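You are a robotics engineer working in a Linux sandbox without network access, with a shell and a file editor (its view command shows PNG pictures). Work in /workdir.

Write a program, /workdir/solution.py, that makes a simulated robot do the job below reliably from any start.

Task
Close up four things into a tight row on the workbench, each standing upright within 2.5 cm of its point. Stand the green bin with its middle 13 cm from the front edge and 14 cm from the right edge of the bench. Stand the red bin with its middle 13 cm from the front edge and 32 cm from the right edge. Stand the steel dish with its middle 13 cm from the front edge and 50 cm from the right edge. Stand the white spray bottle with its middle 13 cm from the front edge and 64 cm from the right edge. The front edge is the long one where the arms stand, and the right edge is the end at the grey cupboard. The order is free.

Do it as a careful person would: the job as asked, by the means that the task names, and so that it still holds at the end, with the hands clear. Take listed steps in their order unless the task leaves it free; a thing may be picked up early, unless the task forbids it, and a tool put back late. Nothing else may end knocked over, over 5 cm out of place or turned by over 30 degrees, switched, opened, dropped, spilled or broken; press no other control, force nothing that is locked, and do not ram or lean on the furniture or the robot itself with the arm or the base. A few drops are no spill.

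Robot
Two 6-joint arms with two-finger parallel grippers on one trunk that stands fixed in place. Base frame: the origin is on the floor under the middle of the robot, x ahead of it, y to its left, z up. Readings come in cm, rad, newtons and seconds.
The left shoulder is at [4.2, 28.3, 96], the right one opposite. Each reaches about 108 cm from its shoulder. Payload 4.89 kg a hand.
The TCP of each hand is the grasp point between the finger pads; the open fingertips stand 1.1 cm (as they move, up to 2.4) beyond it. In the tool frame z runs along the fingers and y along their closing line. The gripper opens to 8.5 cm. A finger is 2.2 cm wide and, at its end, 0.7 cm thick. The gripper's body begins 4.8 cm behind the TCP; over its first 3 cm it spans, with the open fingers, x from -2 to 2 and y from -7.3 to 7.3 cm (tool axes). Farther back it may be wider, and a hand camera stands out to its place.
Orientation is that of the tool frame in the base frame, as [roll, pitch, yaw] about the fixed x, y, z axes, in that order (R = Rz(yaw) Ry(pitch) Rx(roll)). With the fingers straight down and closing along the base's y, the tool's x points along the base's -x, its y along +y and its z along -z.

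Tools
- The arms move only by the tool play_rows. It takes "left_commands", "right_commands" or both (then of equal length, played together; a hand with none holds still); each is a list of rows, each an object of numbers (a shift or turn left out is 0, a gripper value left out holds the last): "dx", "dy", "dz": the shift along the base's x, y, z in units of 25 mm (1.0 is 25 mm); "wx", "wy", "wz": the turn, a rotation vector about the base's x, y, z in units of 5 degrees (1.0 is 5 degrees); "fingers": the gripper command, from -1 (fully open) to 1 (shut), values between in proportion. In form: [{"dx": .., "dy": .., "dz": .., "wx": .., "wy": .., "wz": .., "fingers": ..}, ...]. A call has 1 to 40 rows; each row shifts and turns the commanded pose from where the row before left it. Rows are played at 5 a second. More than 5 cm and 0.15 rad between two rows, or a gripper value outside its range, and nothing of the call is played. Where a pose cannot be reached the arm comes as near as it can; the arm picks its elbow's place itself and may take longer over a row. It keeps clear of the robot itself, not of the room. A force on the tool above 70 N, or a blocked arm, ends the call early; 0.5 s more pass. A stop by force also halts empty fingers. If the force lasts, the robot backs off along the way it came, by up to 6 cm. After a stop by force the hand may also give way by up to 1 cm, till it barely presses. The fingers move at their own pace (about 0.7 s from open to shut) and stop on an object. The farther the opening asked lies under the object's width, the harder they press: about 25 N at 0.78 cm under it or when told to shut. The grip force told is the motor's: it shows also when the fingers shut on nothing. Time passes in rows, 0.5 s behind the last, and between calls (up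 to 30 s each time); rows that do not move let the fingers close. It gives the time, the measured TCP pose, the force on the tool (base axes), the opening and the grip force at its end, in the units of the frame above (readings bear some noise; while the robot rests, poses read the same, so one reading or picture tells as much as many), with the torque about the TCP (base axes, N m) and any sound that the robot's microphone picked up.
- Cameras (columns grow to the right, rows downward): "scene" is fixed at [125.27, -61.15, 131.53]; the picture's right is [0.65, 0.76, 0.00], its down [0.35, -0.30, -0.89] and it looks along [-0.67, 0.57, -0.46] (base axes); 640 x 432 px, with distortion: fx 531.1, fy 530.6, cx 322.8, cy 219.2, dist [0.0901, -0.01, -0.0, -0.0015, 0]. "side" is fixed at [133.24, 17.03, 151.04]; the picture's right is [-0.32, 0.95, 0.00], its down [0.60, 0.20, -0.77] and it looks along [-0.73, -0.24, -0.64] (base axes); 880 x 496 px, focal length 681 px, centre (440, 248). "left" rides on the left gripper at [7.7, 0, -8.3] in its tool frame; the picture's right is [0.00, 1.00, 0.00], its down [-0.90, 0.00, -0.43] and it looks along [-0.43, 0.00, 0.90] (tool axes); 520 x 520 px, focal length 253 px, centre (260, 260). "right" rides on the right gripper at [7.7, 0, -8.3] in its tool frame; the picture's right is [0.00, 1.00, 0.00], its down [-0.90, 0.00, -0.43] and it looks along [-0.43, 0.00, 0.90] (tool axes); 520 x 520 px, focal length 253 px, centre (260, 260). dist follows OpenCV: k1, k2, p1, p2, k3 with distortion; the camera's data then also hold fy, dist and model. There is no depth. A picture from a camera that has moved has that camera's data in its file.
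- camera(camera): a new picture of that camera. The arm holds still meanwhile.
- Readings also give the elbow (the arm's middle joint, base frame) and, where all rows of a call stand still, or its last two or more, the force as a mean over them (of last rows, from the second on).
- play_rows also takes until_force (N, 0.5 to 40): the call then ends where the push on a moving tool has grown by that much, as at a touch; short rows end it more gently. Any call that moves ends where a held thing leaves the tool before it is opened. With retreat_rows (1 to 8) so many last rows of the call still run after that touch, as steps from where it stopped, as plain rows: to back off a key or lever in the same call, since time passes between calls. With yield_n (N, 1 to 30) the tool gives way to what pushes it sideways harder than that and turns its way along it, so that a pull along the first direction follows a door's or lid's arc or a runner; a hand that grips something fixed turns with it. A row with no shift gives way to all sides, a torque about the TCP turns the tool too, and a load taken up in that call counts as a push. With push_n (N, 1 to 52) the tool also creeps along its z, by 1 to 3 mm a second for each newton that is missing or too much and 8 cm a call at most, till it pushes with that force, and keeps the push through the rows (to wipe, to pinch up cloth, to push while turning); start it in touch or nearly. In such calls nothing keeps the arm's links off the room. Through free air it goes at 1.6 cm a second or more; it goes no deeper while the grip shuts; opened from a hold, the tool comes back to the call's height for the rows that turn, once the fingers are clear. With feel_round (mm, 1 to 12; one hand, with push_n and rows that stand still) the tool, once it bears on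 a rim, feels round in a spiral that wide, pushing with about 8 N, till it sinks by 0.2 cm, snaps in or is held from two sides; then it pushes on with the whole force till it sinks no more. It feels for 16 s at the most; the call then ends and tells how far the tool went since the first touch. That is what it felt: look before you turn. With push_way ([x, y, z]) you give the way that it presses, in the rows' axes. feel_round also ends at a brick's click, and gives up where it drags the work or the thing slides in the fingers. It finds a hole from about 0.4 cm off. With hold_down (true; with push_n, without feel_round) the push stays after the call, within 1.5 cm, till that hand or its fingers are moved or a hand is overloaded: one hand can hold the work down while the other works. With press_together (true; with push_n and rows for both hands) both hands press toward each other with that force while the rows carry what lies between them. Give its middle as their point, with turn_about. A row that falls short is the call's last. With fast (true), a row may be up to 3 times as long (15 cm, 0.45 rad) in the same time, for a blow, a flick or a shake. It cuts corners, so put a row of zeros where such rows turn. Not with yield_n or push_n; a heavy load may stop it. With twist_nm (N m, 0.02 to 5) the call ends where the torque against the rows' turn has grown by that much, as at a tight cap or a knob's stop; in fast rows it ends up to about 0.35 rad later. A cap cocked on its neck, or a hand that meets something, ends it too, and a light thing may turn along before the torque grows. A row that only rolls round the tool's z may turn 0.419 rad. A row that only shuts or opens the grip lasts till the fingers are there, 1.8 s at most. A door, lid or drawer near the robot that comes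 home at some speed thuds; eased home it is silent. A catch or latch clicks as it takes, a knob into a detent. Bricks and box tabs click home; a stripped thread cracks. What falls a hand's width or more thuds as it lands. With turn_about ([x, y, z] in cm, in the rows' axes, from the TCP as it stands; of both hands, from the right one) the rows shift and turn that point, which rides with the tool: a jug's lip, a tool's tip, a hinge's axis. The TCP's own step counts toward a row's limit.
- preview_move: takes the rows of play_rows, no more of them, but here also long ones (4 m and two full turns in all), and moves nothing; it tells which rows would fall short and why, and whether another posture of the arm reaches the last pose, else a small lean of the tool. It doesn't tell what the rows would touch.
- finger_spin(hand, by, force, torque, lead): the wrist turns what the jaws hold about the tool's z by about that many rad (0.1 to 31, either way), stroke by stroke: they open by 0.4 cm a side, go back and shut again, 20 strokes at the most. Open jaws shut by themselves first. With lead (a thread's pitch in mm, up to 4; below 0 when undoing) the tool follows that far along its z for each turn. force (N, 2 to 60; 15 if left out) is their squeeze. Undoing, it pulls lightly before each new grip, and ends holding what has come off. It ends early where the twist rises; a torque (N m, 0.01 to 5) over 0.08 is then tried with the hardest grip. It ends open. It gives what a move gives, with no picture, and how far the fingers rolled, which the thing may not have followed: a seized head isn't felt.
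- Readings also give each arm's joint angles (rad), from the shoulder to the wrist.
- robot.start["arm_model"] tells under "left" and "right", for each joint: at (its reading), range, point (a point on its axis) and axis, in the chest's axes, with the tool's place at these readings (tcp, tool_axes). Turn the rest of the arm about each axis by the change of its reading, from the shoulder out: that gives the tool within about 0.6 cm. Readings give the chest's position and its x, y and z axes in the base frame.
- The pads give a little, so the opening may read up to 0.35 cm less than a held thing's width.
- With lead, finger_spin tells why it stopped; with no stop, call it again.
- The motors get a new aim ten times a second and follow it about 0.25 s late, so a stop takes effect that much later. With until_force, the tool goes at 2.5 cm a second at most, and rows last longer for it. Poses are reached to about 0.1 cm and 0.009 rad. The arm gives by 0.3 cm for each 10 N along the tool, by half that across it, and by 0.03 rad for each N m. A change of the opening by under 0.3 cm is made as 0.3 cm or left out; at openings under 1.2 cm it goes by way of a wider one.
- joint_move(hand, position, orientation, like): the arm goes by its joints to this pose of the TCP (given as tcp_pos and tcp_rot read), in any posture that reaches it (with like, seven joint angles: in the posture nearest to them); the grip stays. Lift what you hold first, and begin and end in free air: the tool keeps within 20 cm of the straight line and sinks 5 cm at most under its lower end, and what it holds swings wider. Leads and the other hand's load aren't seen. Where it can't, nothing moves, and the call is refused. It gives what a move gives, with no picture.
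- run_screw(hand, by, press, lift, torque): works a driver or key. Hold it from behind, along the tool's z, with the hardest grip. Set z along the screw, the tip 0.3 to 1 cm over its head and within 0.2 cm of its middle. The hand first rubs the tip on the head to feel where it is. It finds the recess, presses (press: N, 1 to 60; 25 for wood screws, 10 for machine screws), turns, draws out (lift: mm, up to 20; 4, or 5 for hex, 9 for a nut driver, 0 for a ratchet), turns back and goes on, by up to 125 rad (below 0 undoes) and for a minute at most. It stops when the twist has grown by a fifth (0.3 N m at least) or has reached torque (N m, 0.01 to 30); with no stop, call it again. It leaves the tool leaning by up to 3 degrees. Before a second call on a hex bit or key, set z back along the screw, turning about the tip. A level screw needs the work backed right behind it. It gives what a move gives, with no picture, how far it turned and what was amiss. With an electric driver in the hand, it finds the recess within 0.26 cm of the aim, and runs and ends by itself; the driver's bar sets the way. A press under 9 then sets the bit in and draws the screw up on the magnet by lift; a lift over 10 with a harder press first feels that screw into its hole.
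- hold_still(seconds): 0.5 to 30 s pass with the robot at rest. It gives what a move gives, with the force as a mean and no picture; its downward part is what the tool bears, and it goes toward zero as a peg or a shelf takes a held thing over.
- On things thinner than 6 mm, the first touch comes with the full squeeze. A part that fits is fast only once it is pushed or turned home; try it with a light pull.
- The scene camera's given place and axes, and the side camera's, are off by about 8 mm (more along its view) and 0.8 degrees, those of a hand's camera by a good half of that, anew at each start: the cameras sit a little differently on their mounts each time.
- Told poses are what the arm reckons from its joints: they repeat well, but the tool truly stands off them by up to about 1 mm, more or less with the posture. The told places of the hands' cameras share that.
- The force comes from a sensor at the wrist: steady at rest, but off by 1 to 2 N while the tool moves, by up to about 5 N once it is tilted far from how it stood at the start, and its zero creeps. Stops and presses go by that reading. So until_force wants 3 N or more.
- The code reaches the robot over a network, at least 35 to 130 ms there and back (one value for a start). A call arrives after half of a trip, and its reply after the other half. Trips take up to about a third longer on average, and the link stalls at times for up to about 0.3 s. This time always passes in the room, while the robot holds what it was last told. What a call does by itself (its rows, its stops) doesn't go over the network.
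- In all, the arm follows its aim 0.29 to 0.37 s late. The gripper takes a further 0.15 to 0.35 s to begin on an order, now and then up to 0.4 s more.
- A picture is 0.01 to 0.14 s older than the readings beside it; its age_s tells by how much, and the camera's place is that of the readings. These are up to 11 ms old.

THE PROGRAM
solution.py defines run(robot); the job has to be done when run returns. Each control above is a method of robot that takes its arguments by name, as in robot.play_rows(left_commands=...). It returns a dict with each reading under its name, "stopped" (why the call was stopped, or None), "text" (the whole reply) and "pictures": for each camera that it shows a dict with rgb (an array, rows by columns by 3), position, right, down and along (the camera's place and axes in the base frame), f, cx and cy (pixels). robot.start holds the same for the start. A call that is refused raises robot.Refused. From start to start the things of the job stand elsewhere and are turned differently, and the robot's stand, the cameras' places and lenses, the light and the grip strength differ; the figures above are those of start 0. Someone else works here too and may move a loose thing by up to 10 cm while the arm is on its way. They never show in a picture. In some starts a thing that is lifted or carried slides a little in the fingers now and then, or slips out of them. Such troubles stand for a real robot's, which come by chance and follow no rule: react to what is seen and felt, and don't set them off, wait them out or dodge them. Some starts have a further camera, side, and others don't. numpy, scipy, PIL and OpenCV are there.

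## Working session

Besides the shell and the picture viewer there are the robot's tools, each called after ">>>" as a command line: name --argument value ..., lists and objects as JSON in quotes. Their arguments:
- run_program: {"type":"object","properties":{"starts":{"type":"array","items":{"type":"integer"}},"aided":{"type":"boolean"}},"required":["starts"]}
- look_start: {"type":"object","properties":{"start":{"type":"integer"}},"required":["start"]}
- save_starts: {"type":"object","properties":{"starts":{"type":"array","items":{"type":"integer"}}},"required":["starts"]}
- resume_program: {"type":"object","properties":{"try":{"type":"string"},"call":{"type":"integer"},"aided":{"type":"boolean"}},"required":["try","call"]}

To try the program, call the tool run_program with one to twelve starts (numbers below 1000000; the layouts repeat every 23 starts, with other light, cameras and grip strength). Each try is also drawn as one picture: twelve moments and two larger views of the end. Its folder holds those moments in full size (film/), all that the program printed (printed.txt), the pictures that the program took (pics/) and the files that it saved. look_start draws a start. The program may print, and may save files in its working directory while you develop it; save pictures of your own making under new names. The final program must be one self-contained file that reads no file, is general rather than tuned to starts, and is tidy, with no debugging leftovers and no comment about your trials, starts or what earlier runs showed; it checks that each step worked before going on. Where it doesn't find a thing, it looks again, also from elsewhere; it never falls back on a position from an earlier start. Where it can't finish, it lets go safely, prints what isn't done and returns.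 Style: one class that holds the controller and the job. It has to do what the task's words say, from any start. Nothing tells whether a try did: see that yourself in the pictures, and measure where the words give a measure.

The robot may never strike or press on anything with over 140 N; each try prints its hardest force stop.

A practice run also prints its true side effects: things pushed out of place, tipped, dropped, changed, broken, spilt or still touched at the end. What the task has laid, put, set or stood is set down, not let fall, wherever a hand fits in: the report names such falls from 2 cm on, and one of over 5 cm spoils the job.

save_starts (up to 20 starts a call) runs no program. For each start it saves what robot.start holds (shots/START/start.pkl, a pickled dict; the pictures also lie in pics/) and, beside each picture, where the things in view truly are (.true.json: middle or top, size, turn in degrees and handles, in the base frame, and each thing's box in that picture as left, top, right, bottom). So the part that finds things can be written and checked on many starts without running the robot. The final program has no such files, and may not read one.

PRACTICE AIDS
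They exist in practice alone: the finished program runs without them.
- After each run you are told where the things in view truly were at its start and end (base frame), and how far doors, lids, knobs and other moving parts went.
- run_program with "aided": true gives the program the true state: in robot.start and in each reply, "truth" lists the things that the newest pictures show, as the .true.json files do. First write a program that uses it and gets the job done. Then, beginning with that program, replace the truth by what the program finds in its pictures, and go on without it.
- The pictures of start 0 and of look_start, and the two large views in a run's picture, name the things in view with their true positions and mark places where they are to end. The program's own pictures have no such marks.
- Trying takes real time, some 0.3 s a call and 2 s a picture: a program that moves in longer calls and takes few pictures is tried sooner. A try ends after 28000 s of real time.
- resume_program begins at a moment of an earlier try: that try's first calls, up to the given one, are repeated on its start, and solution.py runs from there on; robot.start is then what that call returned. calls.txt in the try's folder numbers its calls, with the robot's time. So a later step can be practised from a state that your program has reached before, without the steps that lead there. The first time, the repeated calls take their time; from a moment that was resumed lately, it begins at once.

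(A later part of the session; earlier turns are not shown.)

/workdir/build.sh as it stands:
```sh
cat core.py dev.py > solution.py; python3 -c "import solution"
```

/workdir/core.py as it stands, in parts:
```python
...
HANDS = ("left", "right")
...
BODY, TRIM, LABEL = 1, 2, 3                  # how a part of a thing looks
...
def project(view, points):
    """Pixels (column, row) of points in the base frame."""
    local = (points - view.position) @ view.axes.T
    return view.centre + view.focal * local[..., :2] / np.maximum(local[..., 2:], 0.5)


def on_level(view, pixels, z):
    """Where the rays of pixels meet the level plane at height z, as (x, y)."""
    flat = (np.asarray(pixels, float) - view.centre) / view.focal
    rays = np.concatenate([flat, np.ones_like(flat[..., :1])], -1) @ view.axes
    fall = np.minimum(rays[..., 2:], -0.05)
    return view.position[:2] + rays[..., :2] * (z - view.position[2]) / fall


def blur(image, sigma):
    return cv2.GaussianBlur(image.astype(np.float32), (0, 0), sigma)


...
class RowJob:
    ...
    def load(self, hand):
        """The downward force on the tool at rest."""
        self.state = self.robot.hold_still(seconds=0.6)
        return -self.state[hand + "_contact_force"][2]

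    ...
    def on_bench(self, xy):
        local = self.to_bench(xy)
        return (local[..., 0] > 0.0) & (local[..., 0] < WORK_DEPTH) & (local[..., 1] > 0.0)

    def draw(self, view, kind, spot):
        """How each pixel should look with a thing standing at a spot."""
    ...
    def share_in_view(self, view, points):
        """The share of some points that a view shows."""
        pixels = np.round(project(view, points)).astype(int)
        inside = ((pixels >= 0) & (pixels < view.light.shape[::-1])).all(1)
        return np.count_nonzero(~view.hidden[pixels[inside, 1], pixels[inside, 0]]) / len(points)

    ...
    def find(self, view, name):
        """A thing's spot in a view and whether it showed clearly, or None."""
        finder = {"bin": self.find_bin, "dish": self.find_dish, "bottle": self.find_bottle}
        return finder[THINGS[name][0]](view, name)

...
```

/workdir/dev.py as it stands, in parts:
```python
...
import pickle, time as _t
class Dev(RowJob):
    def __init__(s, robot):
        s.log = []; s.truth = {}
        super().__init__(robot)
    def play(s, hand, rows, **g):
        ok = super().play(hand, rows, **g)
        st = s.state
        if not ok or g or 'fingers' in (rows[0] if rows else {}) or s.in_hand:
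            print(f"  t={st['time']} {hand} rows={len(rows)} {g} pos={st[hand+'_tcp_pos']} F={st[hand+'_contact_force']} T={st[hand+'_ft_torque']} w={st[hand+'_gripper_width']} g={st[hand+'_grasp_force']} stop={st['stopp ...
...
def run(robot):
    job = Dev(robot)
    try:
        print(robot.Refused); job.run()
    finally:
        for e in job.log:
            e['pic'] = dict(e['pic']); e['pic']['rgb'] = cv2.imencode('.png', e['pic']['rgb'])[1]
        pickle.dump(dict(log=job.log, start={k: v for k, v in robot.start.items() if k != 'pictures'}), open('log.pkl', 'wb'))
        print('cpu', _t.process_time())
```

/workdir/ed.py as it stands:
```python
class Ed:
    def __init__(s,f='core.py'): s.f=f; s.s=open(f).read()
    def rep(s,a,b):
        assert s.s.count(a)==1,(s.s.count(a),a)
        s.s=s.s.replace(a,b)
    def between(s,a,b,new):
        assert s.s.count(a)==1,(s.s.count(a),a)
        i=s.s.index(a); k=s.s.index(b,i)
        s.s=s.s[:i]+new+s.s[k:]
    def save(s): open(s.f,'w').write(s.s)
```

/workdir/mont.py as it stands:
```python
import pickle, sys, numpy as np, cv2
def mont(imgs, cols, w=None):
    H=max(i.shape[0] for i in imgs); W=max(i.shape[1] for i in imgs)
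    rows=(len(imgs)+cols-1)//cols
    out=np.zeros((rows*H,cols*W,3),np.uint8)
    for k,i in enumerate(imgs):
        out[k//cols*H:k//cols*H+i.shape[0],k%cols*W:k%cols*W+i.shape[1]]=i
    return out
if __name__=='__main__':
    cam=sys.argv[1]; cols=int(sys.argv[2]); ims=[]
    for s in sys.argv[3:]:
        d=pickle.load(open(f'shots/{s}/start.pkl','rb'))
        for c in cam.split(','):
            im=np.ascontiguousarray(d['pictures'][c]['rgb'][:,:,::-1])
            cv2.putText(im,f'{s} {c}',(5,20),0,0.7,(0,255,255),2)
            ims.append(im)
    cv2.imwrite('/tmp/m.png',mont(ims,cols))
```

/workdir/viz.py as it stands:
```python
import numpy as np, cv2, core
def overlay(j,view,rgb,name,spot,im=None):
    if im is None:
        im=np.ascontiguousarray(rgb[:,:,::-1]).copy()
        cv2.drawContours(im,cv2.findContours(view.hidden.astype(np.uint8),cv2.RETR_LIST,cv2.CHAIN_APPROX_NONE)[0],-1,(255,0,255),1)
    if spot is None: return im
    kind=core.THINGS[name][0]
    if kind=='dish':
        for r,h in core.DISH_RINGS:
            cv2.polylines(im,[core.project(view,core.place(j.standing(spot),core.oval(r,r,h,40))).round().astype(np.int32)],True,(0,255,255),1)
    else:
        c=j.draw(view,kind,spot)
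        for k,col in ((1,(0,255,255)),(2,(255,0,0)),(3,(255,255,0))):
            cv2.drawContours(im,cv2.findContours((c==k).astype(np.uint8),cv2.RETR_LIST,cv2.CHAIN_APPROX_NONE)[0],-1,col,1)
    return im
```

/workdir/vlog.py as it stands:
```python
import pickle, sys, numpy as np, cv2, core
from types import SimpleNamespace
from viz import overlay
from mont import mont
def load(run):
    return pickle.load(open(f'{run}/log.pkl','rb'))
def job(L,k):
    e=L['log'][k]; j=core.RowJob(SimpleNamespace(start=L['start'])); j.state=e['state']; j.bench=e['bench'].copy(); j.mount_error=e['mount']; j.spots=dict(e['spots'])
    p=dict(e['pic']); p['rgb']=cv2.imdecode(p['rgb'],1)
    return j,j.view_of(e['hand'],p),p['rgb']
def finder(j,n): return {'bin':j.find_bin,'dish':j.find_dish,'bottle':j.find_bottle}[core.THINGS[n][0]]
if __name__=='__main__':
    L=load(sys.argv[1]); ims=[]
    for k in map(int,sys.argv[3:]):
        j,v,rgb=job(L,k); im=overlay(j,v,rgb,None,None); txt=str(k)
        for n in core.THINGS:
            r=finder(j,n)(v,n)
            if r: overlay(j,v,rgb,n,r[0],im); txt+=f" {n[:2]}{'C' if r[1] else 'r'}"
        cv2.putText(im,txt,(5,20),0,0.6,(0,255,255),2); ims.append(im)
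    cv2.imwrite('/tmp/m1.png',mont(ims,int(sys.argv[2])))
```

>>> run_program --starts '[0,3,5]'

```text
start 0: the program ran to its end; ended at 192 s after 101 calls; force stops 0; side effects: none; picture: runs/007_start0/film.png
truly, at the start (base frame, cm): green parts bin middle [75.9, -35.1, 84.2], turned -90.0 degrees; workbench middle [95.8, 89.2, 39.0], turned -90.0 degrees; red parts bin middle [69.5, -8.2, 84.2], turned -90.0 degrees; steel parts dish middle [77.3, 15.5, 80.1], turned -8.0 degrees; cleaner spray middle [80.9, 29.9, 91.5], turned 0.0 degrees; cleaner spray trigger middle [77.2, 29.9, 100.5], turned to -0.0 degrees (shut 0.0, open 20.0); lead wire middle [87.9, 32.4, 78.2]; thermostat middle [88.5, 9.1, 78.9], turned 2.0 degrees; thermostat middle [92.3, 12.4, 78.9], turned 7.0 degrees; lead wire middle [90.9, 35.7, 78.2]; lead wire middle [94.5, 31.7, 78.2]
truly, at the end (base frame, cm): green parts bin middle [73.0, -42.2, 84.3], turned -90.0 degrees; workbench middle [95.8, 89.2, 39.0], turned -90.0 degrees; red parts bin middle [73.1, -24.2, 84.3], turned -91.0 degrees; steel parts dish middle [73.0, -6.2, 80.1], turned -8.0 degrees; cleaner spray middle [72.7, 7.7, 91.5], turned 0.0 degrees; counting scale tare button middle [66.4, 67.5, 79.9], slid to -0.0 (shut 0.0, open 0.2)
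truly, parts that move: cleaner spray trigger turns from 0 (shut) to 20 (open) degrees: -0 at the start, -0 to -0 on the way, -0 at the end; tester power switch slides from 0 (shut) to 18 (open) mm: 0 at the start, 0 to 0 on the way, 0 at the end; test key slides from 0 (shut) to 4 (open) mm: -0 at the start, -0 to -0 on the way, -0 at the end; probe arm turns from -3 (shut) to 100 (open) degrees: 100 at the start, 100 to 100 on the way, 100 at the end; top third small parts cabinet drawer slides from 0 (shut) to 125 (open) mm: 0 at the start, 0 to 0 on the way, 0 at the end; top second small parts cabinet drawer slides from 0 (shut) to 125 (open) mm: 0 at the start, 0 to 0 on the way, 0 at the end; counting scale tare button slides from 0 (shut) to 2 (open) mm: -0 at the start, -0 to -0 on the way, -0 at the end
, -2.4, 82.14] F=[-0.5, 0.5, 3.5] T=[0.05, 0.12, 0.01] w=0.5 g=23.6 stop=None []
  t=122.5 left rows=1 {} pos=[66.71, -2.39, 82.13] F=[-0.2, -0.1, 0.8] T=[0.05, 0.06, 0.03] w=4.46 g=0.0 stop=None []
  t=131.0 left rows=1 {} pos=[70.69, -3.25, 113.4] F=[-0.3, 0.3, 0.3] T=[-0.01, -0.03, 0.01] w=8.5 g=0.1 stop=None []
view 20 left t=131.0: red b [ 72.7 -24.   -1. ]; steel [73.2 -6.2  0. ]
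view 21 left t=134.6: steel [73.  -5.8  0. ]; spray [81.2 30.1  1.5]
PLAN spray bottle left score=2.7 open=7.0 at [ 81.2  30.1 103.1] rpy [0. 0. 1.] -> [ 73.1   7.9 103.1] end [73.1  7.9 -0.1]
  t=136.8 left rows=1 {} pos=[77.06, 23.1, 113.48] F=[-0.3, -0.3, 0.1] T=[0.07, -0.04, 0.01] w=6.98 g=0.0 stop=None []
view 22 check spray bottle: True [-0.1 -0.1 -2.1] [5884.0, 0.98, 1.0, 960.0, 0.84, 0.0, 0.0]
  t=143.2 left rows=9 {'until_force': 5.0} pos=[81.17, 30.09, 103.08] F=[0.1, 0.2, 0.5] T=[-0.02, 0.04, 0.02] w=6.98 g=0.1 stop=None []
view 23 check spray bottle: True [-0.1 -0.1 -0.9] [14428.0, 0.82, 1.0, 3061.0, 0.95, 0.0, 0.0]
  load -0.4 [-0.04, -0.02, 0.01]
  t=146.5 left rows=1 {} pos=[81.18, 30.07, 103.09] F=[0.3, -0.3, 0.5] T=[-0.04, 0.0, 0.01] w=2.41 g=25.2 stop=None []
  t=148.2 left rows=4 {} pos=[81.23, 30.09, 104.61] F=[0.0, 0.4, -8.2] T=[-0.04, 0.0, -0.02] w=2.41 g=24.8 stop=None []
  load 8.4 [-0.03, -0.04, -0.01]
  t=154.3 left rows=20 {} pos=[73.12, 7.84, 104.59] F=[-0.2, 0.5, -7.9] T=[-0.03, 0.0, 0.03] w=2.41 g=24.5 stop=None []
  t=156.1 left rows=5 {'until_force': 7.0} pos=[73.06, 7.85, 103.09] F=[0.3, 0.5, -2.4] T=[0.02, -0.04, 0.03] w=2.41 g=24.8 stop=None []
  t=158.8 left rows=1 {} pos=[73.08, 7.8, 103.16] F=[-0.2, 0.4, 0.5] T=[-0.04, -0.01, 0.01] w=7.09 g=0.1 stop=None []
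  t=164.8 left rows=1 {} pos=[68.91, 0.96, 113.52] F=[0.0, 0.5, 0.1] T=[-0.06, 0.03, 0.02] w=8.53 g=0.0 stop=None []
view 24 left t=164.8: red b [ 72.7 -24.   -0.9]; steel [73.  -6.4  0. ]; spray [73.1  7.8  1.1]
view 25 right t=172.4: green [ 72.9 -42.1  -0.3]; red b [ 73.1 -24.2   0. ]
view 26 right t=175.6: green [ 72.9 -42.1  -0.8]; red b [ 72.9 -24.3  -1. ]; steel [73.4 -6.1  0. ]
view 27 right t=178.8: red b [ 72.8 -24.3  -1.1]; steel [73.1 -6.2  0. ]; spray [73.   8.  -0.1]
view 28 left t=187.5: red b [ 72.7 -24.   -0.6]; steel [73.  -6.4  0. ]; spray [73.1  7.9  1.2]
done: the green bin stands 0.1 cm from its point
done: the red bin stands 0.3 cm from its point
done: the steel dish stands 0.3 cm from its point
done: the spray bottle stands 0.0 cm from its point
cpu 15.4424571

start 3: the program ran to its end; ended at 409 s after 251 calls; force stops 0; side effects: none; picture: runs/007_start3/film.png
truly, at the start (base frame, cm): green parts bin middle [75.3, -33.3, 84.2], turned -90.0 degrees; workbench middle [100.8, 89.2, 39.0], turned -90.0 degrees; red parts bin middle [75.4, -17.0, 84.2], turned -90.0 degrees; steel parts dish middle [81.2, 8.2, 80.1], turned -174.0 degrees; cleaner spray middle [73.9, 45.1, 91.5], turned 0.0 degrees; cleaner spray trigger middle [70.2, 45.1, 100.5], turned to -0.0 degrees (shut 0.0, open 20.0); tester power switch middle [97.0, -38.0, 83.8], slid to 0.0 (shut 0.0, open 1.8); test key middle [98.0, -33.5, 83.5], slid to -0.0 (shut 0.0, open 0.4); probe arm middle [106.3, -27.5, 91.1], turned to 100.0 degrees (shut -3.0, open 100.0)
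truly, at the end (base frame, cm): green parts bin middle [77.9, -42.2, 84.3], turned -90.0 degrees; workbench middle [100.8, 89.2, 39.0], turned -90.0 degrees; red parts bin middle [77.9, -24.2, 84.3], turned -90.0 degrees; steel parts dish middle [77.8, -6.2, 80.1], turned -176.0 degrees; cleaner spray middle [73.9, 45.1, 91.5], turned 0.0 degrees; cleaner spray trigger middle [70.2, 45.1, 100.5], turned to -0.0 degrees (shut 0.0, open 20.0)
truly, parts that move: cleaner spray trigger turns from 0 (shut) to 20 (open) degrees: -0 at the start, -0 to -0 on the way, -0 at the end; tester power switch slides from 0 (shut) to 18 (open) mm: 0 at the start, 0 to 0 on the way, 0 at the end; test key slides from 0 (shut) to 4 (open) mm: -0 at the start, -0 to -0 on the way, -0 at the end; probe arm turns from -3 (shut) to 100 (open) degrees: 100 at the start, 100 to 100 on the way, 100 at the end; top second small parts cabinet drawer slides from 0 (shut) to 125 (open) mm: 0 at the start, 0 to 0 on the way, 0 at the end; top third small parts cabinet drawer slides from 0 (shut) to 125 (open) mm: 0 at the start, 0 to 0 on the way, 0 at the end; counting scale tare button slides from 0 (shut) to 2 (open) mm: -0 at the start, -0 to -0 on the way, -0 at the end
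left score=2.7 open=7.0 at [ 74.3  45.3 103.2] rpy [0. 0. 2.] -> [ 78.    7.8 103.2] end [78.   7.8  0.1]
  t=350.5 left rows=1 {} pos=[70.1, 38.29, 113.5] F=[0.4, 0.7, -0.2] T=[-0.08, 0.08, -0.01] w=6.99 g=0.0 stop=None []
view 72 check spray bottle: False None [5991.0, 0.97, 1.0, 979.0, 0.54, 23.0, 0.0]
  t=357.2 left rows=1 {} pos=[70.13, 38.27, 113.48] F=[0.7, 0.7, -0.2] T=[-0.08, 0.11, -0.01] w=8.51 g=0.1 stop=None []
view 73 left t=357.2: spray [74.3 45.3  2. ]
view 74 left t=359.3: spray [74.2 45.3  1.9]
PLAN spray bottle left score=2.7 open=7.0 at [ 74.2  45.3 103.2] rpy [0. 0. 2.] -> [ 78.    7.8 103.2] end [78.   7.8  0.1]
  t=361.4 left rows=1 {} pos=[70.07, 38.4, 113.49] F=[0.4, 0.3, -0.5] T=[-0.04, 0.06, -0.02] w=6.99 g=0.2 stop=None []
view 75 check spray bottle: False None [5909.0, 0.97, 1.0, 975.0, 0.55, 22.0, 0.0]
  t=368.1 left rows=1 {} pos=[70.07, 38.32, 113.44] F=[0.6, 0.1, -0.3] T=[-0.02, 0.1, -0.01] w=8.51 g=0.1 stop=None []
view 76 left t=368.1: spray [74.2 45.3  1.9]
PLAN spray bottle left score=2.7 open=7.0 at [ 74.2  45.3 103.2] rpy [0. 0. 2.] -> [ 78.    7.8 103.2] end [78.   7.8  0.1]
  t=370.0 left rows=1 {} pos=[70.07, 38.32, 113.44] F=[0.7, 0.5, -0.3] T=[-0.07, 0.11, -0.01] w=6.99 g=0.1 stop=None []
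view 77 check spray bottle: False None [5908.0, 0.97, 1.0, 970.0, 0.55, 27.0, 0.0]
  t=376.7 left rows=1 {} pos=[70.02, 38.31, 113.43] F=[0.9, 0.3, 0.0] T=[-0.03, 0.14, 0.0] w=8.51 g=0.1 stop=None []
view 78 left t=376.7: spray [74.3 45.3  1.9]
PLAN spray bottle left score=2.7 open=7.0 at [ 74.3  45.3 103.2] rpy [0. 0. 2.] -> [ 78.    7.8 103.2] end [78.   7.8  0.1]
  t=378.8 left rows=1 {} pos=[70.02, 38.31, 113.43] F=[0.9, 0.4, -0.2] T=[-0.05, 0.13, 0.0] w=6.99 g=0.0 stop=None []
view 79 check spray bottle: False None [5834.0, 0.98, 1.0, 965.0, 0.46, 24.0, 0.0]
  t=385.5 left rows=1 {} pos=[70.09, 38.29, 113.46] F=[0.5, 0.5, -0.2] T=[-0.06, 0.09, -0.02] w=8.51 g=0.1 stop=None []
view 80 left t=385.5: spray [74.2 45.3  1.2]
view 81 right t=391.7: green [ 77.9 -42.2   0.4]; red b [ 78.  -24.5   1. ]
view 82 right t=394.9: green [ 77.9 -42.1   0.4]; red b [ 77.9 -24.4   0.3]; steel [78.2 -6.2  0. ]
view 83 right t=398.1: red b [ 77.9 -24.2  -0. ]; steel [78.1 -6.3  0. ]
view 84 left t=405.4: spray [74.3 45.3  1.9]
done: the green bin stands 0.2 cm from its point
done: the red bin stands 0.1 cm from its point
done: the steel dish stands 0.2 cm from its point
not done: the spray bottle stands 37.7 cm from its point
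cpu 41.228932892

start 5: the program ran to its end; ended at 429 s after 289 calls; force stops 0; side effects: none; picture: runs/007_start5/film.png
truly, at the start (base frame, cm): green parts bin middle [75.1, -19.7, 84.2], turned -90.0 degrees; workbench middle [100.8, 89.2, 39.0], turned -90.0 degrees; red parts bin middle [75.9, 8.9, 84.2], turned -90.0 degrees; steel parts dish middle [74.5, 26.3, 80.1], turned -176.0 degrees; cleaner spray middle [70.4, 41.0, 91.5], turned 0.0 degrees; cleaner spray trigger middle [66.7, 41.0, 100.5], turned to -0.0 degrees (shut 0.0, open 20.0); lead wire middle [92.9, 32.4, 78.2]; lead wire middle [95.9, 35.7, 78.2]; thermostat middle [93.5, 9.1, 78.9], turned 2.0 degrees; lead wire middle [99.5, 31.7, 78.2]
truly, at the end (base frame, cm): green parts bin middle [78.2, -42.2, 84.3], turned -90.0 degrees; workbench middle [100.8, 89.2, 39.0], turned -90.0 degrees; red parts bin middle [77.9, -24.2, 84.3], turned -90.0 degrees; steel parts dish middle [78.1, -5.9, 80.1], turned 158.0 degrees; cleaner spray middle [70.4, 41.0, 91.5], turned 0.0 degrees; cleaner spray trigger middle [66.7, 41.0, 100.5], turned to -0.0 degrees (shut 0.0, open 20.0)
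truly, parts that move: cleaner spray trigger turns from 0 (shut) to 20 (open) degrees: -0 at the start, -0 to -0 on the way, -0 at the end; tester power switch slides from 0 (shut) to 18 (open) mm: 0 at the start, 0 to 0 on the way, 0 at the end; test key slides from 0 (shut) to 4 (open) mm: -0 at the start, -0 to -0 on the way, -0 at the end; probe arm turns from -3 (shut) to 100 (open) degrees: 100 at the start, 100 to 100 on the way, 100 at the end; counting scale tare button slides from 0 (shut) to 2 (open) mm: -0 at the start, -0 to -0 on the way, -0 at the end
1, 113.35] F=[0.2, -0.5, -0.1] T=[0.05, 0.02, -0.02] w=7.0 g=0.0 stop=None []
view 87 check spray bottle: False None [5943.0, 0.98, 1.0, 987.0, 0.2, 0.0, 0.0]
  t=366.5 left rows=1 {} pos=[66.75, 34.09, 113.29] F=[0.4, 0.3, 0.8] T=[-0.04, 0.07, -0.02] w=8.47 g=0.0 stop=None []
view 88 left t=366.5: 
view 89 left t=368.8: spray [70.8 41.  -0.4]
view 90 left t=371.1: 
view 91 left t=373.4: spray [70.7 41.  -0.7]
PLAN spray bottle left score=2.7 open=7.0 at [ 70.7  41.  103. ] rpy [ 0.  0. -1.] -> [ 78.1   7.8 103. ] end [78.1  7.8 -0. ]
  t=375.5 left rows=1 {} pos=[62.79, 41.1, 113.36] F=[0.4, -0.6, 0.5] T=[0.07, 0.04, -0.01] w=7.0 g=0.1 stop=None []
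view 92 check spray bottle: False None [5976.0, 0.98, 1.0, 988.0, 0.21, 0.0, 0.0]
  t=382.1 left rows=1 {} pos=[66.8, 33.99, 113.32] F=[0.4, 0.3, -0.2] T=[-0.06, 0.06, -0.02] w=8.47 g=0.0 stop=None []
view 93 left t=382.1: 
view 94 left t=384.4: spray [70.8 41.  -0.4]
PLAN spray bottle left score=2.7 open=7.0 at [ 70.8  41.  103. ] rpy [ 0.  0. -0.] -> [ 78.1   7.8 103. ] end [78.1  7.8 -0. ]
  t=386.2 left rows=1 {} pos=[62.75, 41.08, 113.33] F=[0.3, -0.2, -0.1] T=[0.03, 0.03, -0.01] w=7.0 g=0.2 stop=None []
view 95 check spray bottle: False None [5957.0, 0.98, 1.0, 990.0, 0.2, 0.0, 0.0]
  t=392.8 left rows=1 {} pos=[66.77, 34.03, 113.3] F=[0.7, 0.4, 0.0] T=[-0.08, 0.1, -0.02] w=8.47 g=0.0 stop=None []
view 96 left t=392.8: 
view 97 left t=395.1: spray [70.8 41.  -0.6]
PLAN spray bottle left score=2.7 open=7.0 at [ 70.8  41.  103. ] rpy [ 0.  0. -1.] -> [ 78.1   7.8 103. ] end [78.1  7.8 -0. ]
  t=396.9 left rows=1 {} pos=[62.91, 41.03, 113.37] F=[0.7, 0.3, -0.3] T=[-0.06, 0.09, -0.01] w=7.0 g=0.1 stop=None []
view 98 check spray bottle: False None [6049.0, 0.98, 1.0, 995.0, 0.25, 0.0, 0.0]
  t=403.2 left rows=1 {} pos=[66.85, 33.98, 113.41] F=[-0.4, -0.4, -0.2] T=[0.04, -0.05, -0.02] w=8.47 g=0.1 stop=None []
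view 99 left t=403.2: 
view 100 left t=405.5: spray [70.7 41.1  0.1]
view 101 right t=411.1: green [ 78.2 -42.2  -0.3]; red b [ 78.1 -24.6   1.1]
view 102 right t=414.1: green [ 78.3 -42.1  -1.3]; red b [ 77.8 -24.5   0.1]; steel [78.5 -5.7  0. ]
view 103 right t=417.1: red b [ 77.9 -24.2  -0.8]; steel [78.6 -5.8  0. ]
view 104 left t=423.9: 
view 105 left t=426.2: spray [70.8 41.1 -0.6]
done: the green bin stands 0.2 cm from its point
done: the red bin stands 0.2 cm from its point
done: the steel dish stands 0.6 cm from its point
not done: the spray bottle stands 34.1 cm from its point
cpu 49.399609734
```

```bash
cd /workdir && python3 - <<'EOF'
import vlog, cv2, numpy as np, core
from core import *
ims=[]
for run,ks in (('runs/007_start0',[21,22]),('runs/007_start3',[76,77]),('runs/007_start5',[96,98])):
    L=vlog.load(run)
    row=[]
    for k in ks:
        j,v,rgb=vlog.job(L,k)
        s=j.spots['spray bottle']
        c=project(v,np.array([s[0]-2,s[1],101.])).astype(int)
        x0=np.clip(c[0]-70,0,380); y0=np.clip(c[1]-70,0,380)
        crop=rgb[y0:y0+140,x0:x0+140]
        over_red, over_blue = blur(v.over_red, 0.7), blur(v.over_blue, 0.7)
        orange = (over_blue > 0.26) & (over_red < 0.04) & (v.light > 3.7) & ~v.hidden
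        m=np.dstack([orange*255]*3).astype(np.uint8)[y0:y0+140,x0:x0+140]
        row+= [cv2.resize(a,None,fx=2.4,fy=2.4,interpolation=cv2.INTER_NEAREST) for a in (crop[...,::-1],m)]
        can=j.draw(v,'bottle',s)
        t=(can==TRIM)&~v.hidden
        print(run,k,np.percentile(rgb[t],[10,50,90],axis=0).tolist(),np.round(np.percentile(over_blue[t],[10,30,50,70,90]),2),np.round(np.percentile(over_red[t],[10,30,50,70,90]),2))
    ims.append(np.hstack(row))
cv2.imwrite('/tmp/m1.png',np.vstack(ims))
EOF
```

```text
runs/007_start0 21 [[172.60000000000002, 110.0, 55.0], [221.0, 149.0, 114.0], [240.0, 206.0, 167.4000000000001]] [0.09 0.27 0.33 0.5  0.7 ] [-0.53 -0.44 -0.29 -0.16 -0.13]
runs/007_start0 22 [[189.0, 130.0, 80.0], [227.0, 159.0, 100.0], [231.0, 177.20000000000005, 153.20000000000005]] [0.06 0.39 0.44 0.47 0.51] [-0.4  -0.36 -0.34 -0.31 -0.12]
runs/007_start3 76 [[191.4, 112.0, 55.0], [252.0, 187.0, 119.0], [255.0, 238.0, 178.0]] [0.18 0.31 0.38 0.52 0.71] [-0.54 -0.41 -0.26 -0.14 -0.07]
runs/007_start3 77 [[208.0, 150.0, 95.0], [237.0, 212.0, 162.0], [243.0, 220.10000000000002, 177.0]] [0.21 0.24 0.26 0.29 0.44] [-0.32 -0.2  -0.12 -0.1  -0.08]
runs/007_start5 96 [[224.9, 145.9, 90.0], [245.0, 218.0, 169.0], [250.0, 239.0, 221.0]] [0.05 0.2  0.24 0.27 0.44] [-0.4  -0.18 -0.12 -0.07 -0.03]
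runs/007_start5 98 [[217.0, 159.0, 116.0], [234.0, 211.0, 169.0], [238.0, 221.0, 204.0]] [0.09 0.19 0.21 0.23 0.32] [-0.28 -0.16 -0.1  -0.09 -0.05]
```

View /tmp/m1.png

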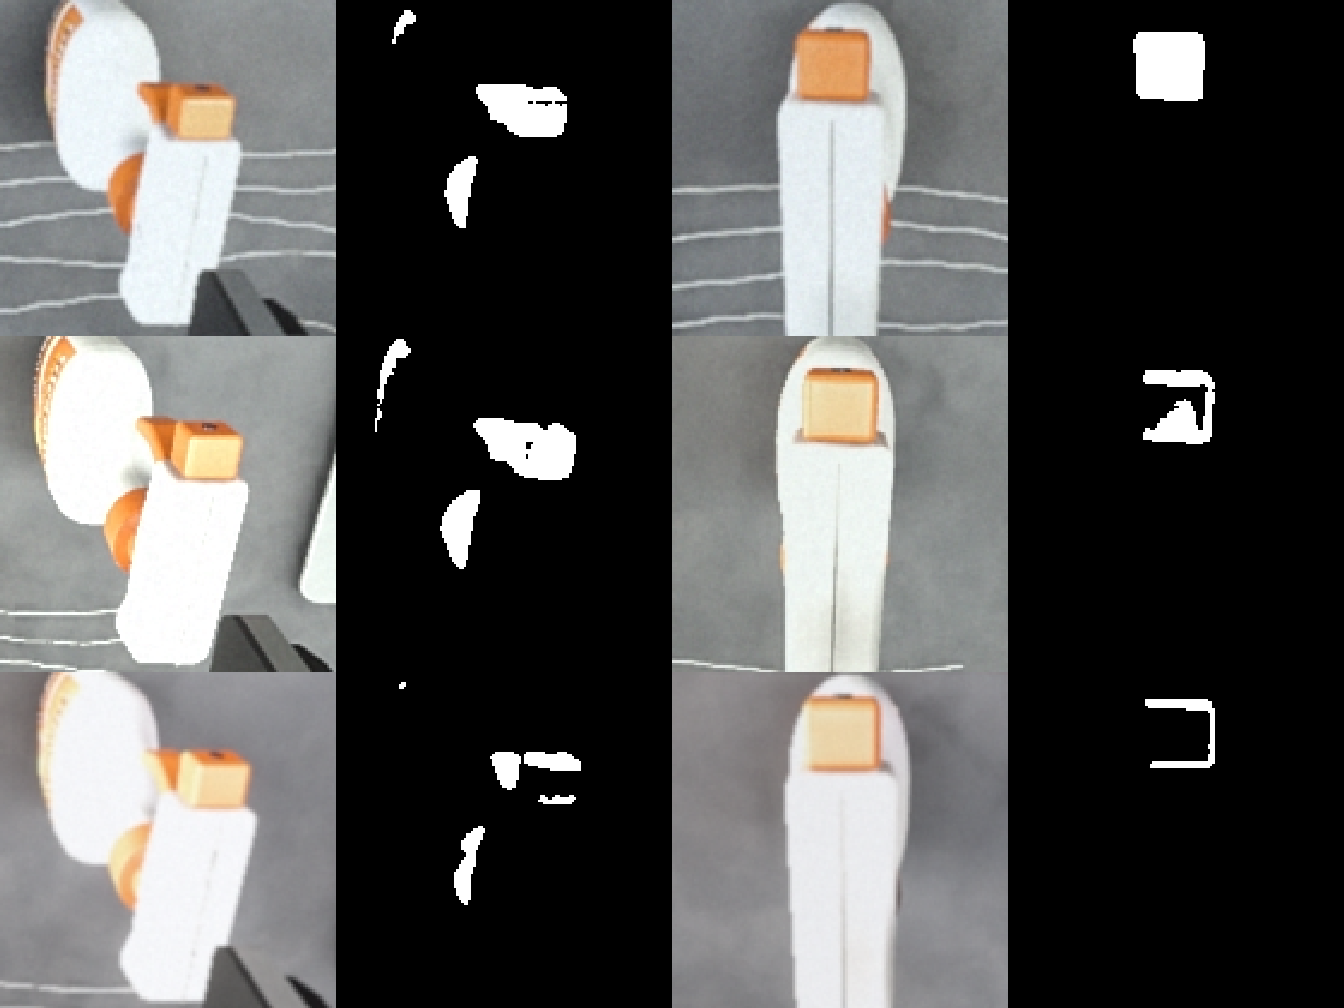

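```bash
cd /workdir && cat off0.py; cat v0.py; cat viz.py; python3 - <<'EOF'
import pickle, numpy as np, cv2
from core import *
out=[]
for s in range(40):
    st=pickle.load(open(f'shots/{s}/start.pkl','rb'))
    for h in HANDS:
        rgb=st['pictures'][h]['rgb'].astype(np.float32)
        lg=np.log(rgb+6); r=blur(lg[...,1]-lg[...,0],.7); b=blur(lg[...,1]-lg[...,2],.7)
        sel=np.zeros(r.shape,bool); sel[230:340]=True
        sel&=(np.abs(r)<.2)&(np.abs(b)<.2)
        red=(r<-0.27)&(np.abs(b)<0.3)
        out.append((s,h,np.median(r[sel]),np.median(b[sel]),np.median(rgb[sel]),np.std(b[sel]), *(np.percentile(((b-np.median(b[sel]))/-(r-np.median(r[sel])))[red],[50,95]) if red.sum()>3000 else (0,0))))
a=np.array([o[2:] for o in out]); print(np.round(np.percentile(a,[0,5,50,95,100],axis=0),3))
EOF
```

```text
import pickle, sys, time, numpy as np, cv2
from types import SimpleNamespace
import core
from cal2 import truth
N = {'green bin': 'green parts bin', 'red bin': 'red parts bin', 'steel dish': 'steel parts dish', 'spray bottle': 'cleaner spray'}
E={n:[] for n in N}
for s in map(int,sys.argv[1:]):
    d=pickle.load(open(f'shots/{s}/start.pkl','rb')); T=truth(s); b=T['workbench']['centre']; fr=b[0]-35.75; ri=b[1]-145.25
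    j=core.RowJob(SimpleNamespace(start=d))
    for h in core.HANDS: j.calibrate(h,[j.view_of(h,d['pictures'][h])])
    V={h:j.view_of(h,d['pictures'][h]) for h in core.HANDS}
    ok=j.fit_front_edge(list(V.values())); e=j.right_edge(V['right'])
    if 0: print(s,'front',ok,round(j.bench[0,3]-fr,2),round(j.bench_yaw(),2),'right',None if e is None else round(j.from_bench(0,e)[1]-ri,2))
    j.bench=core.frame((fr,ri,78))
    for h in core.HANDS:
        o=[]
        for n in N:
            t=time.time(); r={'bin':j.find_bin,'dish':j.find_dish,'bottle':j.find_bottle}[core.THINGS[n][0]](V[h],n)
            if r is not None:
                er=np.r_[r[0][:2]-T[N[n]]['centre'][:2],core.wrap(r[0][2])]
                if n[0]=='s' or (r[1] and np.abs(er[:2]).max()>0.7) or np.abs(er[:2]).max()>3: o.append(f"{n[:5]} {'C' if r[1] else 'r'} {np.round(er,1)} {getattr(j,'dbg','') if n[0]=='s' else ''}")
                if r[1]: E[n].append(er)
        print(s,h[0],'; '.join(o))
for n in N:
    if E[n]: print(n,len(E[n]),np.mean(E[n],0).round(2),np.std(E[n],0).round(2),np.abs(E[n]).max(0).round(2))
import pickle, sys, numpy as np, cv2, core
from types import SimpleNamespace
from cal2 import truth
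from viz import overlay
from mont import mont
ims=[]
for a in sys.argv[1:]:
    s,h,n=a.split(','); n=[k for k in core.THINGS if k.startswith(n)][0]
    d=pickle.load(open(f'shots/{s}/start.pkl','rb')); T=truth(s); b=T['workbench']['centre']
    j=core.RowJob(SimpleNamespace(start=d)); j.calibrate(h,[j.view_of(h,d['pictures'][h])]); v=j.view_of(h,d['pictures'][h]); j.bench=core.frame((b[0]-35.75,b[1]-145.25,78))
    r={'bin':j.find_bin,'dish':j.find_dish,'bottle':j.find_bottle}[core.THINGS[n][0]](v,n)
    ims.append(overlay(j,v,d['pictures'][h]['rgb'],n,r and r[0]))
cv2.imwrite('/tmp/m1.png',mont(ims,3))
import numpy as np, cv2, core
def overlay(j,view,rgb,name,spot,im=None):
    if im is None:
        im=np.ascontiguousarray(rgb[:,:,::-1]).copy()
        cv2.drawContours(im,cv2.findContours(view.hidden.astype(np.uint8),cv2.RETR_LIST,cv2.CHAIN_APPROX_NONE)[0],-1,(255,0,255),1)
    if spot is None: return im
    kind=core.THINGS[name][0]
    if kind=='dish':
        for r,h in core.DISH_RINGS:
            cv2.polylines(im,[core.project(view,core.place(j.standing(spot),core.oval(r,r,h,40))).round().astype(np.int32)],True,(0,255,255),1)
    else:
        c=j.draw(view,kind,spot)
        for k,col in ((1,(0,255,255)),(2,(255,0,0)),(3,(255,255,0))):
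            cv2.drawContours(im,cv2.findContours((c==k).astype(np.uint8),cv2.RETR_LIST,cv2.CHAIN_APPROX_NONE)[0],-1,col,1)
    return im
[[-9.5000e-02 -7.1000e-02  7.9000e+01  1.6000e-02 -6.8000e-02  5.3000e-02]
 [-5.5000e-02 -5.2000e-02  9.7000e+01  1.9000e-02 -3.0000e-02  6.2000e-02]
 [ 7.0000e-03 -6.0000e-03  1.3300e+02  2.7000e-02  3.2000e-02  8.6000e-02]
 [ 5.9000e-02  5.5000e-02  1.6855e+02  4.4000e-02  5.6000e-02  1.8300e-01]
 [ 8.6000e-02  8.9000e-02  2.0600e+02  4.7000e-02  7.2000e-02  2.8900e-01]]<stdin>:12: RuntimeWarning: divide by zero encountered in divide
```

```bash
cd /workdir && python3 - <<'EOF'
from ed import Ed
e=Ed()
e.between('''        over_red, over_blue = blur(view.over_red, 0.7), blur(view.over_blue, 0.7)
''','''        white = np.tanh''','''        over_red, over_blue, light = (blur(image, 0.7) for image in (view.over_red, view.over_blue, view.light))
        plain = np.maximum(np.abs(over_red), np.abs(over_blue)) < 0.2
        pixels = np.argwhere(plain & ~view.hidden)
        top = tuple(pixels[self.on_bench(on_level(view, pixels[:, ::-1], self.bench[2, 3]))].T)
        if len(top[0]) < 500:
            return None
        over_red, over_blue, lighter = (image - np.median(image[top]) for image in (over_red, over_blue, light))
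        orange = (over_blue > np.maximum(0.13, -0.5 * over_red)) & (over_red < 0.02) & (light > 3.7) & ~view.hidden
        plain &= ~orange
        bright = plain & (lighter > 0.04)
''')
e.save()
EOF
cat > offb.py <<'EOF'
import sys, vlog, numpy as np, core
from multiprocessing import Pool
def one(a):
    run,k,n=a; L=vlog.load(run); j,v,rgb=vlog.job(L,k); j.dbg=None
    old=j.spots.get(n); r=j.find(v,n)
    if r is None and (old is None or j.share_in_view(v,np.array([[old[0],old[1],78+(26 if n[1]=='p' else 4)]]))==0): return None
    return f"{run} {k} {L['log'][k]['hand'][0]} z={v.tool[2,3]:.0f} {None if r is None else ('C' if r[1] else 'r')} {None if r is None else np.round(r[0],1)} old {None if old is None else np.round(old,1)} {j.dbg}"
if __name__=='__main__':
    n=[k for k in core.THINGS if k.startswith(sys.argv[1])][0]; jobs=[]
    for a in sys.argv[2:]:
        run,*rg=a.split(':'); N=len(vlog.load(run)['log'])
        jobs+=[(run,k,n) for k in range(int(rg[0]) if rg else 7,min(N,int(rg[1]) if rg else N))]
    with Pool() as p:
        for r in p.imap(one,jobs):
            if r: print(r)
EOF
nproc; python3 offb.py sp runs/007_start0 runs/007_start3:7:32 runs/007_start5:7:36
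```

```text
2
runs/007_start0 8 r z=113 r [81.7 30.6  2.3] old None [2140.0, 0.94, 1.0, 0.0, 0.0, 2660.0, 0.89]
runs/007_start0 13 r z=113 r [81.6 30.6  2.2] old [81.7 30.5  2.2] [1694.0, 0.92, 1.0, 0.0, 0.0, 2789.0, 0.88]
runs/007_start0 17 l z=113 C [81.3 30.2 -0.4] old [81.7 30.5  2.2] [8990.0, 0.97, 1.0, 2099.0, 0.93, 1124.0, 0.79]
runs/007_start0 18 l z=87 r [81.9 30.2  0.6] old [81.3 30.1 -0. ] [1302.0, 0.8, 1.0, 0.0, 0.0, 3225.0, 0.82]
runs/007_start0 20 l z=113 r [81.6 30.5  1.3] old [81.3 30.1 -0. ] [4195.0, 0.99, 1.0, 0.0, 0.0, 2319.0, 0.82]
runs/007_start0 21 l z=114 C [81.2 30.1  0.3] old [81.3 30.1 -0. ] [5394.0, 0.98, 1.0, 1186.0, 0.9, 416.0, 0.49]
runs/007_start0 22 l z=110 C [81.1 29.9 -0.1] old [81.2 30.1  1.5] [5918.0, 0.98, 1.0, 979.0, 0.97, 0.0, 0.0]
runs/007_start0 23 l z=103 C [81.2 29.9 -0.1] old [81.2 30.1  1.5] [14417.0, 0.82, 1.0, 3081.0, 0.99, 0.0, 0.0]
runs/007_start0 24 l z=114 C [73.1  7.8 -0.3] old [73.1  7.9 -0.1] [5400.0, 0.97, 0.99, 1187.0, 0.91, 421.0, 0.48]
runs/007_start0 26 r z=113 r [73.3  8.3  0.6] old [73.1  7.8  1.1] [3008.0, 0.94, 1.0, 0.0, 0.0, 3402.0, 0.87]
runs/007_start0 27 r z=113 C [73.   8.  -0.1] old [73.1  7.8  1.1] [10043.0, 0.95, 1.0, 2192.0, 0.85, 1214.0, 0.89]
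runs/007_start0 28 l z=113 C [73.1  7.9 -0. ] old [73.   8.  -0.1] [5380.0, 0.97, 0.99, 1162.0, 0.91, 420.0, 0.52]
runs/007_start3 10 l z=113 C [74.  45.2 -0.7] old [74.1 45.6 -0.1] [12009.0, 0.95, 1.0, 651.0, 0.97, 455.0, 0.71]
runs/007_start3 11 l z=114 r [74.  44.8 -0. ] old [74.1 45.6 -0.1] [11836.0, 0.91, 0.93, 2241.0, 0.96, 0.0, 0.0]
runs/007_start3 14 l z=113 r [74.3 45.7  1. ] old [74.1 45.6 -0.1] [4305.0, 0.99, 1.0, 0.0, 0.0, 3223.0, 0.83]
runs/007_start3 15 l z=113 C [74.1 45.3  0.5] old [74.1 45.6 -0.1] [7877.0, 0.98, 1.0, 1309.0, 0.86, 389.0, 0.63]
runs/007_start3 16 l z=113 r [74.2 44.8  2.4] old [74.1 45.6 -0.1] [10921.0, 0.93, 0.92, 1841.0, 0.94, 0.0, 0.0]
runs/007_start3 26 l z=113 r [74.2 45.8  2.5] old [74.1 45.6 -0.1] [884.0, 0.96, 1.0, 0.0, 0.0, 3762.0, 0.82]
runs/007_start3 28 l z=113 r [74.2 45.7  3.9] old [74.1 45.6 -0.1] [687.0, 0.96, 1.0, 0.0, 0.0, 3700.0, 0.82]
runs/007_start5 9 l z=113 r [70.8 41.7  0.2] old None [6199.0, 0.99, 1.0, 0.0, 0.0, 3176.0, 0.79]
runs/007_start5 10 l z=113 C [70.5 41.1 -0.2] old None [7154.0, 0.98, 1.0, 1441.0, 0.83, 0.0, 0.0]
runs/007_start5 19 l z=113 C [70.6 41.5 -0.1] old [70.6 41.1 -1. ] [14020.0, 0.98, 1.0, 2652.0, 0.9, 1593.0, 0.91]
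runs/007_start5 20 l z=87 r [71.1 41.8  1.3] old [70.6 41.4 -0.5] [709.0, 0.98, 1.0, 0.0, 0.0, 5071.0, 0.81]
runs/007_start5 21 l z=82 r [70.5 41.9  4.7] old [70.6 41.4 -0.5] [583.0, 0.86, 0.82, 0.0, 0.0, 400.0, 0.77]
runs/007_start5 23 l z=113 C [70.8 41.3  0. ] old [70.6 41.4 -0.5] [6085.0, 0.98, 1.0, 1283.0, 0.9, 443.0, 0.47]
runs/007_start5 24 l z=113 C [70.7 41.  -0.2] old [70.6 41.4 -0.5] [4353.0, 0.98, 1.0, 712.0, 0.88, 94.0, 0.29]
runs/007_start5 25 l z=110 C [70.7 41.1 -0.5] old [70.6 41.  -1.2] [6024.0, 0.98, 1.0, 1011.0, 0.93, 0.0, 0.0]
runs/007_start5 26 l z=113 C [70.9 41.2  0.5] old [70.6 41.  -1.2] [6019.0, 0.99, 1.0, 1352.0, 0.89, 489.0, 0.49]
runs/007_start5 27 l z=113 C [70.8 41.  -0.3] old [70.6 41.  -1.2] [4336.0, 0.98, 1.0, 718.0, 0.86, 103.0, 0.25]
runs/007_start5 28 l z=110 C [70.7 41.  -0.7] old [70.7 41.  -0.7] [5984.0, 0.99, 1.0, 993.0, 0.93, 0.0, 0.0]
runs/007_start5 29 l z=113 C [70.9 41.3  0.7] old [70.7 41.  -0.7] [5949.0, 0.99, 1.0, 1368.0, 0.89, 471.0, 0.46]
runs/007_start5 30 l z=113 C [70.8 41.1 -0.2] old [70.7 41.  -0.7] [4323.0, 0.98, 1.0, 694.0, 0.88, 109.0, 0.24]
runs/007_start5 31 l z=110 C [70.7 41.1 -0.2] old [70.7 41.  -0.4] [6026.0, 0.98, 1.0, 983.0, 0.96, 0.0, 0.0]
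runs/007_start5 32 l z=113 C [70.9 41.2  0.2] old [70.7 41.  -0.4] [6025.0, 0.99, 1.0, 1333.0, 0.9, 479.0, 0.51]
runs/007_start5 33 l z=113 C [70.8 41.1 -0.4] old [70.7 41.  -0.4] [4328.0, 0.98, 1.0, 721.0, 0.86, 103.0, 0.29]
runs/007_start5 34 l z=113 C [70.9 41.2  0.4] old [70.8 41.1 -1. ] [6024.0, 0.99, 1.0, 1354.0, 0.89, 475.0, 0.49]
runs/007_start5 35 l z=113 C [70.9 41.1 -0.3] old [70.8 41.1 -1. ] [4304.0, 0.98, 1.0, 700.0, 0.88, 104.0, 0.31]
```

```bash
cd /workdir && python3 off0.py $(seq 0 39) 2>&1 | grep -v '^[0-9]* [lr] $' | grep -E 'spray|bin|dish' | sed 's/steel [rC] \[[^]]*\] ([^)]*);\? \?//' | cut -c1-150 | tail -70
python3 - <<'EOF'
s=open('dev.py').read()
s=s.replace("class Dev(RowJob):","_out=open('dev.txt','w') if __name__!='solution' or True else None\ndef dprint(*a): print(*a, file=_out, flush=True)\nclass Dev(RowJob):")
head,tail=s.split("class Dev(RowJob):")
tail=tail.replace("print(robot.Refused); ","").replace("print(","dprint(")
open('dev.py','w').write(head+"class Dev(RowJob):"+tail)
EOF
sh build.sh
```

```text
0 l spray r [0.6 0.1 1.8] [3867.0, 0.99, 1.0, 34.0, 0.82, 699.0, 0.71]
1 l spray r [0.9 0.5 4. ] [581.0, 0.89, 1.0, 0.0, 0.0, 2813.0, 0.85]
2 l green r [  9.  -12.1  -0.3] ; spray r [0.6 0.3 0.6] [4365.0, 0.98, 1.0, 0.0, 0.0, 2164.0, 0.83]
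3 l spray r [0.7 0.4 1.1] [3480.0, 0.99, 1.0, 0.0, 0.0, 1990.0, 0.82]
4 l red b C [-0.1  0.7 -0.3] ; spray r [0.9 1.  1. ] [3369.0, 0.99, 1.0, 639.0, 0.93, 1369.0, 0.84]
5 l spray r [ 0.4  0.1 -0.6] [8493.0, 0.99, 1.0, 3783.0, 0.9, 1635.0, 0.8]
6 l spray r [0.6 0.9 1.3] [1880.0, 0.93, 1.0, 0.0, 0.0, 2804.0, 0.82]
7 l spray r [0.8 0.4 1.2] [383.0, 0.69, 1.0, 0.0, 0.0, 614.0, 0.79]
8 l spray r [0.8 0.5 1.1] [3998.0, 0.97, 1.0, 698.0, 0.96, 1702.0, 0.92]
9 l green r [ 8.3 -9.3 90.6] ; spray r [ 0.5 -0.1  1.5] [1966.0, 0.98, 1.0, 205.0, 0.94, 854.0, 0.66]
11 l green r [ 2.6 -3.6  0.4] ; spray r [ 0.2 -0.1  0.1] [5870.0, 0.99, 1.0, 1617.0, 0.83, 1571.0, 0.69]
12 l spray r [0.3 0.  0.2] [9161.0, 0.9, 1.0, 3817.0, 0.92, 623.0, 0.79]
13 l red b C [ -0.7   0.3 179. ] ; spray r [ 0.4  0.2 -1. ] [4576.0, 0.98, 1.0, 1384.0, 0.91, 1643.0, 0.88]
14 l spray r [0.6 0.2 1.6] [1466.0, 0.99, 1.0, 97.0, 0.94, 529.0, 0.88]
15 l spray r [ 0.4  0.2 -0.1] [2673.0, 0.97, 1.0, 948.0, 0.91, 1326.0, 0.92]
17 l green r [ 2.5 -8.7  0. ] ; spray C [0.1 0.  1. ] [6338.0, 0.98, 1.0, 1651.0, 0.91, 1473.0, 0.86]
18 l green r [ 4.6 -6.1 -0.6] ; spray r [0.8 0.1 1.2] [3807.0, 0.98, 1.0, 241.0, 0.97, 1674.0, 0.88]
19 l spray r [1.1 0.  0.2] [659.0, 0.91, 1.0, 0.0, 0.0, 821.0, 0.89]
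20 l spray r [0.5 0.3 1. ] [817.0, 0.94, 1.0, 0.0, 0.0, 1182.0, 0.92]
21 l spray r [0.6 0.4 5. ] [3091.0, 1.0, 1.0, 115.0, 0.97, 1067.0, 0.77]
22 l spray r [0.6 0.6 1.8] [2865.0, 0.97, 1.0, 0.0, 0.0, 3789.0, 0.85]
23 l spray r [0.9 0.5 2.1] [2596.0, 0.97, 1.0, 0.0, 0.0, 619.0, 0.8]
24 l spray r [0.7 0.8 1.8] [3130.0, 0.97, 1.0, 0.0, 0.0, 4059.0, 0.75]
25 l spray r [0.8 1.2 1.8] [3295.0, 0.97, 1.0, 0.0, 0.0, 2304.0, 0.93]
28 l spray r [ 0.2 -0.1 -0.2] [3669.0, 0.96, 1.0, 1084.0, 0.92, 914.0, 0.64]
29 l spray r [0.4 0.7 3.1] [5220.0, 0.98, 1.0, 0.0, 0.0, 2414.0, 0.77]
30 l spray r [0.6 0.1 0.6] [506.0, 0.82, 1.0, 0.0, 0.0, 885.0, 0.92]
31 l spray r [0.9 0.4 1.1] [528.0, 0.93, 1.0, 0.0, 0.0, 2351.0, 0.81]
33 l spray r [ 0.5 -0.1  2.8] [3575.0, 0.98, 1.0, 294.0, 0.91, 1543.0, 0.84]
34 l green r [ 4.3 -5.3 -0.5] ; spray r [0.7 0.6 1.8] [6091.0, 0.99, 1.0, 0.0, 0.0, 3304.0, 0.81]
35 l spray r [0.9 0.2 0.2] [1499.0, 0.95, 1.0, 0.0, 0.0, 740.0, 0.89]
36 l spray C [ 0.3 -0.4 -0.5] [7090.0, 0.98, 1.0, 2381.0, 0.83, 1382.0, 0.65]
37 l spray r [0.6 0.4 1.1] [685.0, 1.0, 1.0, 0.0, 0.0, 617.0, 0.86]
38 l spray r [1.  0.1 1.3] [949.0, 1.0, 1.0, 0.0, 0.0, 1080.0, 0.84]
39 l spray r [0.3 0.  1.1] [2015.0, 0.96, 1.0, 41.0, 0.95, 633.0, 0.9]
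green bin 36 [-0.12 -0.06 -0.18] [0.25 0.19 0.62] [0.81 0.62 2.23]
red bin 26 [-0.18 -0.16  7.  ] [ 0.27  0.36 78.31] [  0.92   0.78 179.57]
steel dish 39 [ 0.04 -0.    0.  ] [0.3  0.23 0.  ] [0.92 0.55 0.  ]
spray bottle 2 [ 0.22 -0.19  0.26] [0.08 0.24 0.74] [0.29 0.44 1.  ]
```

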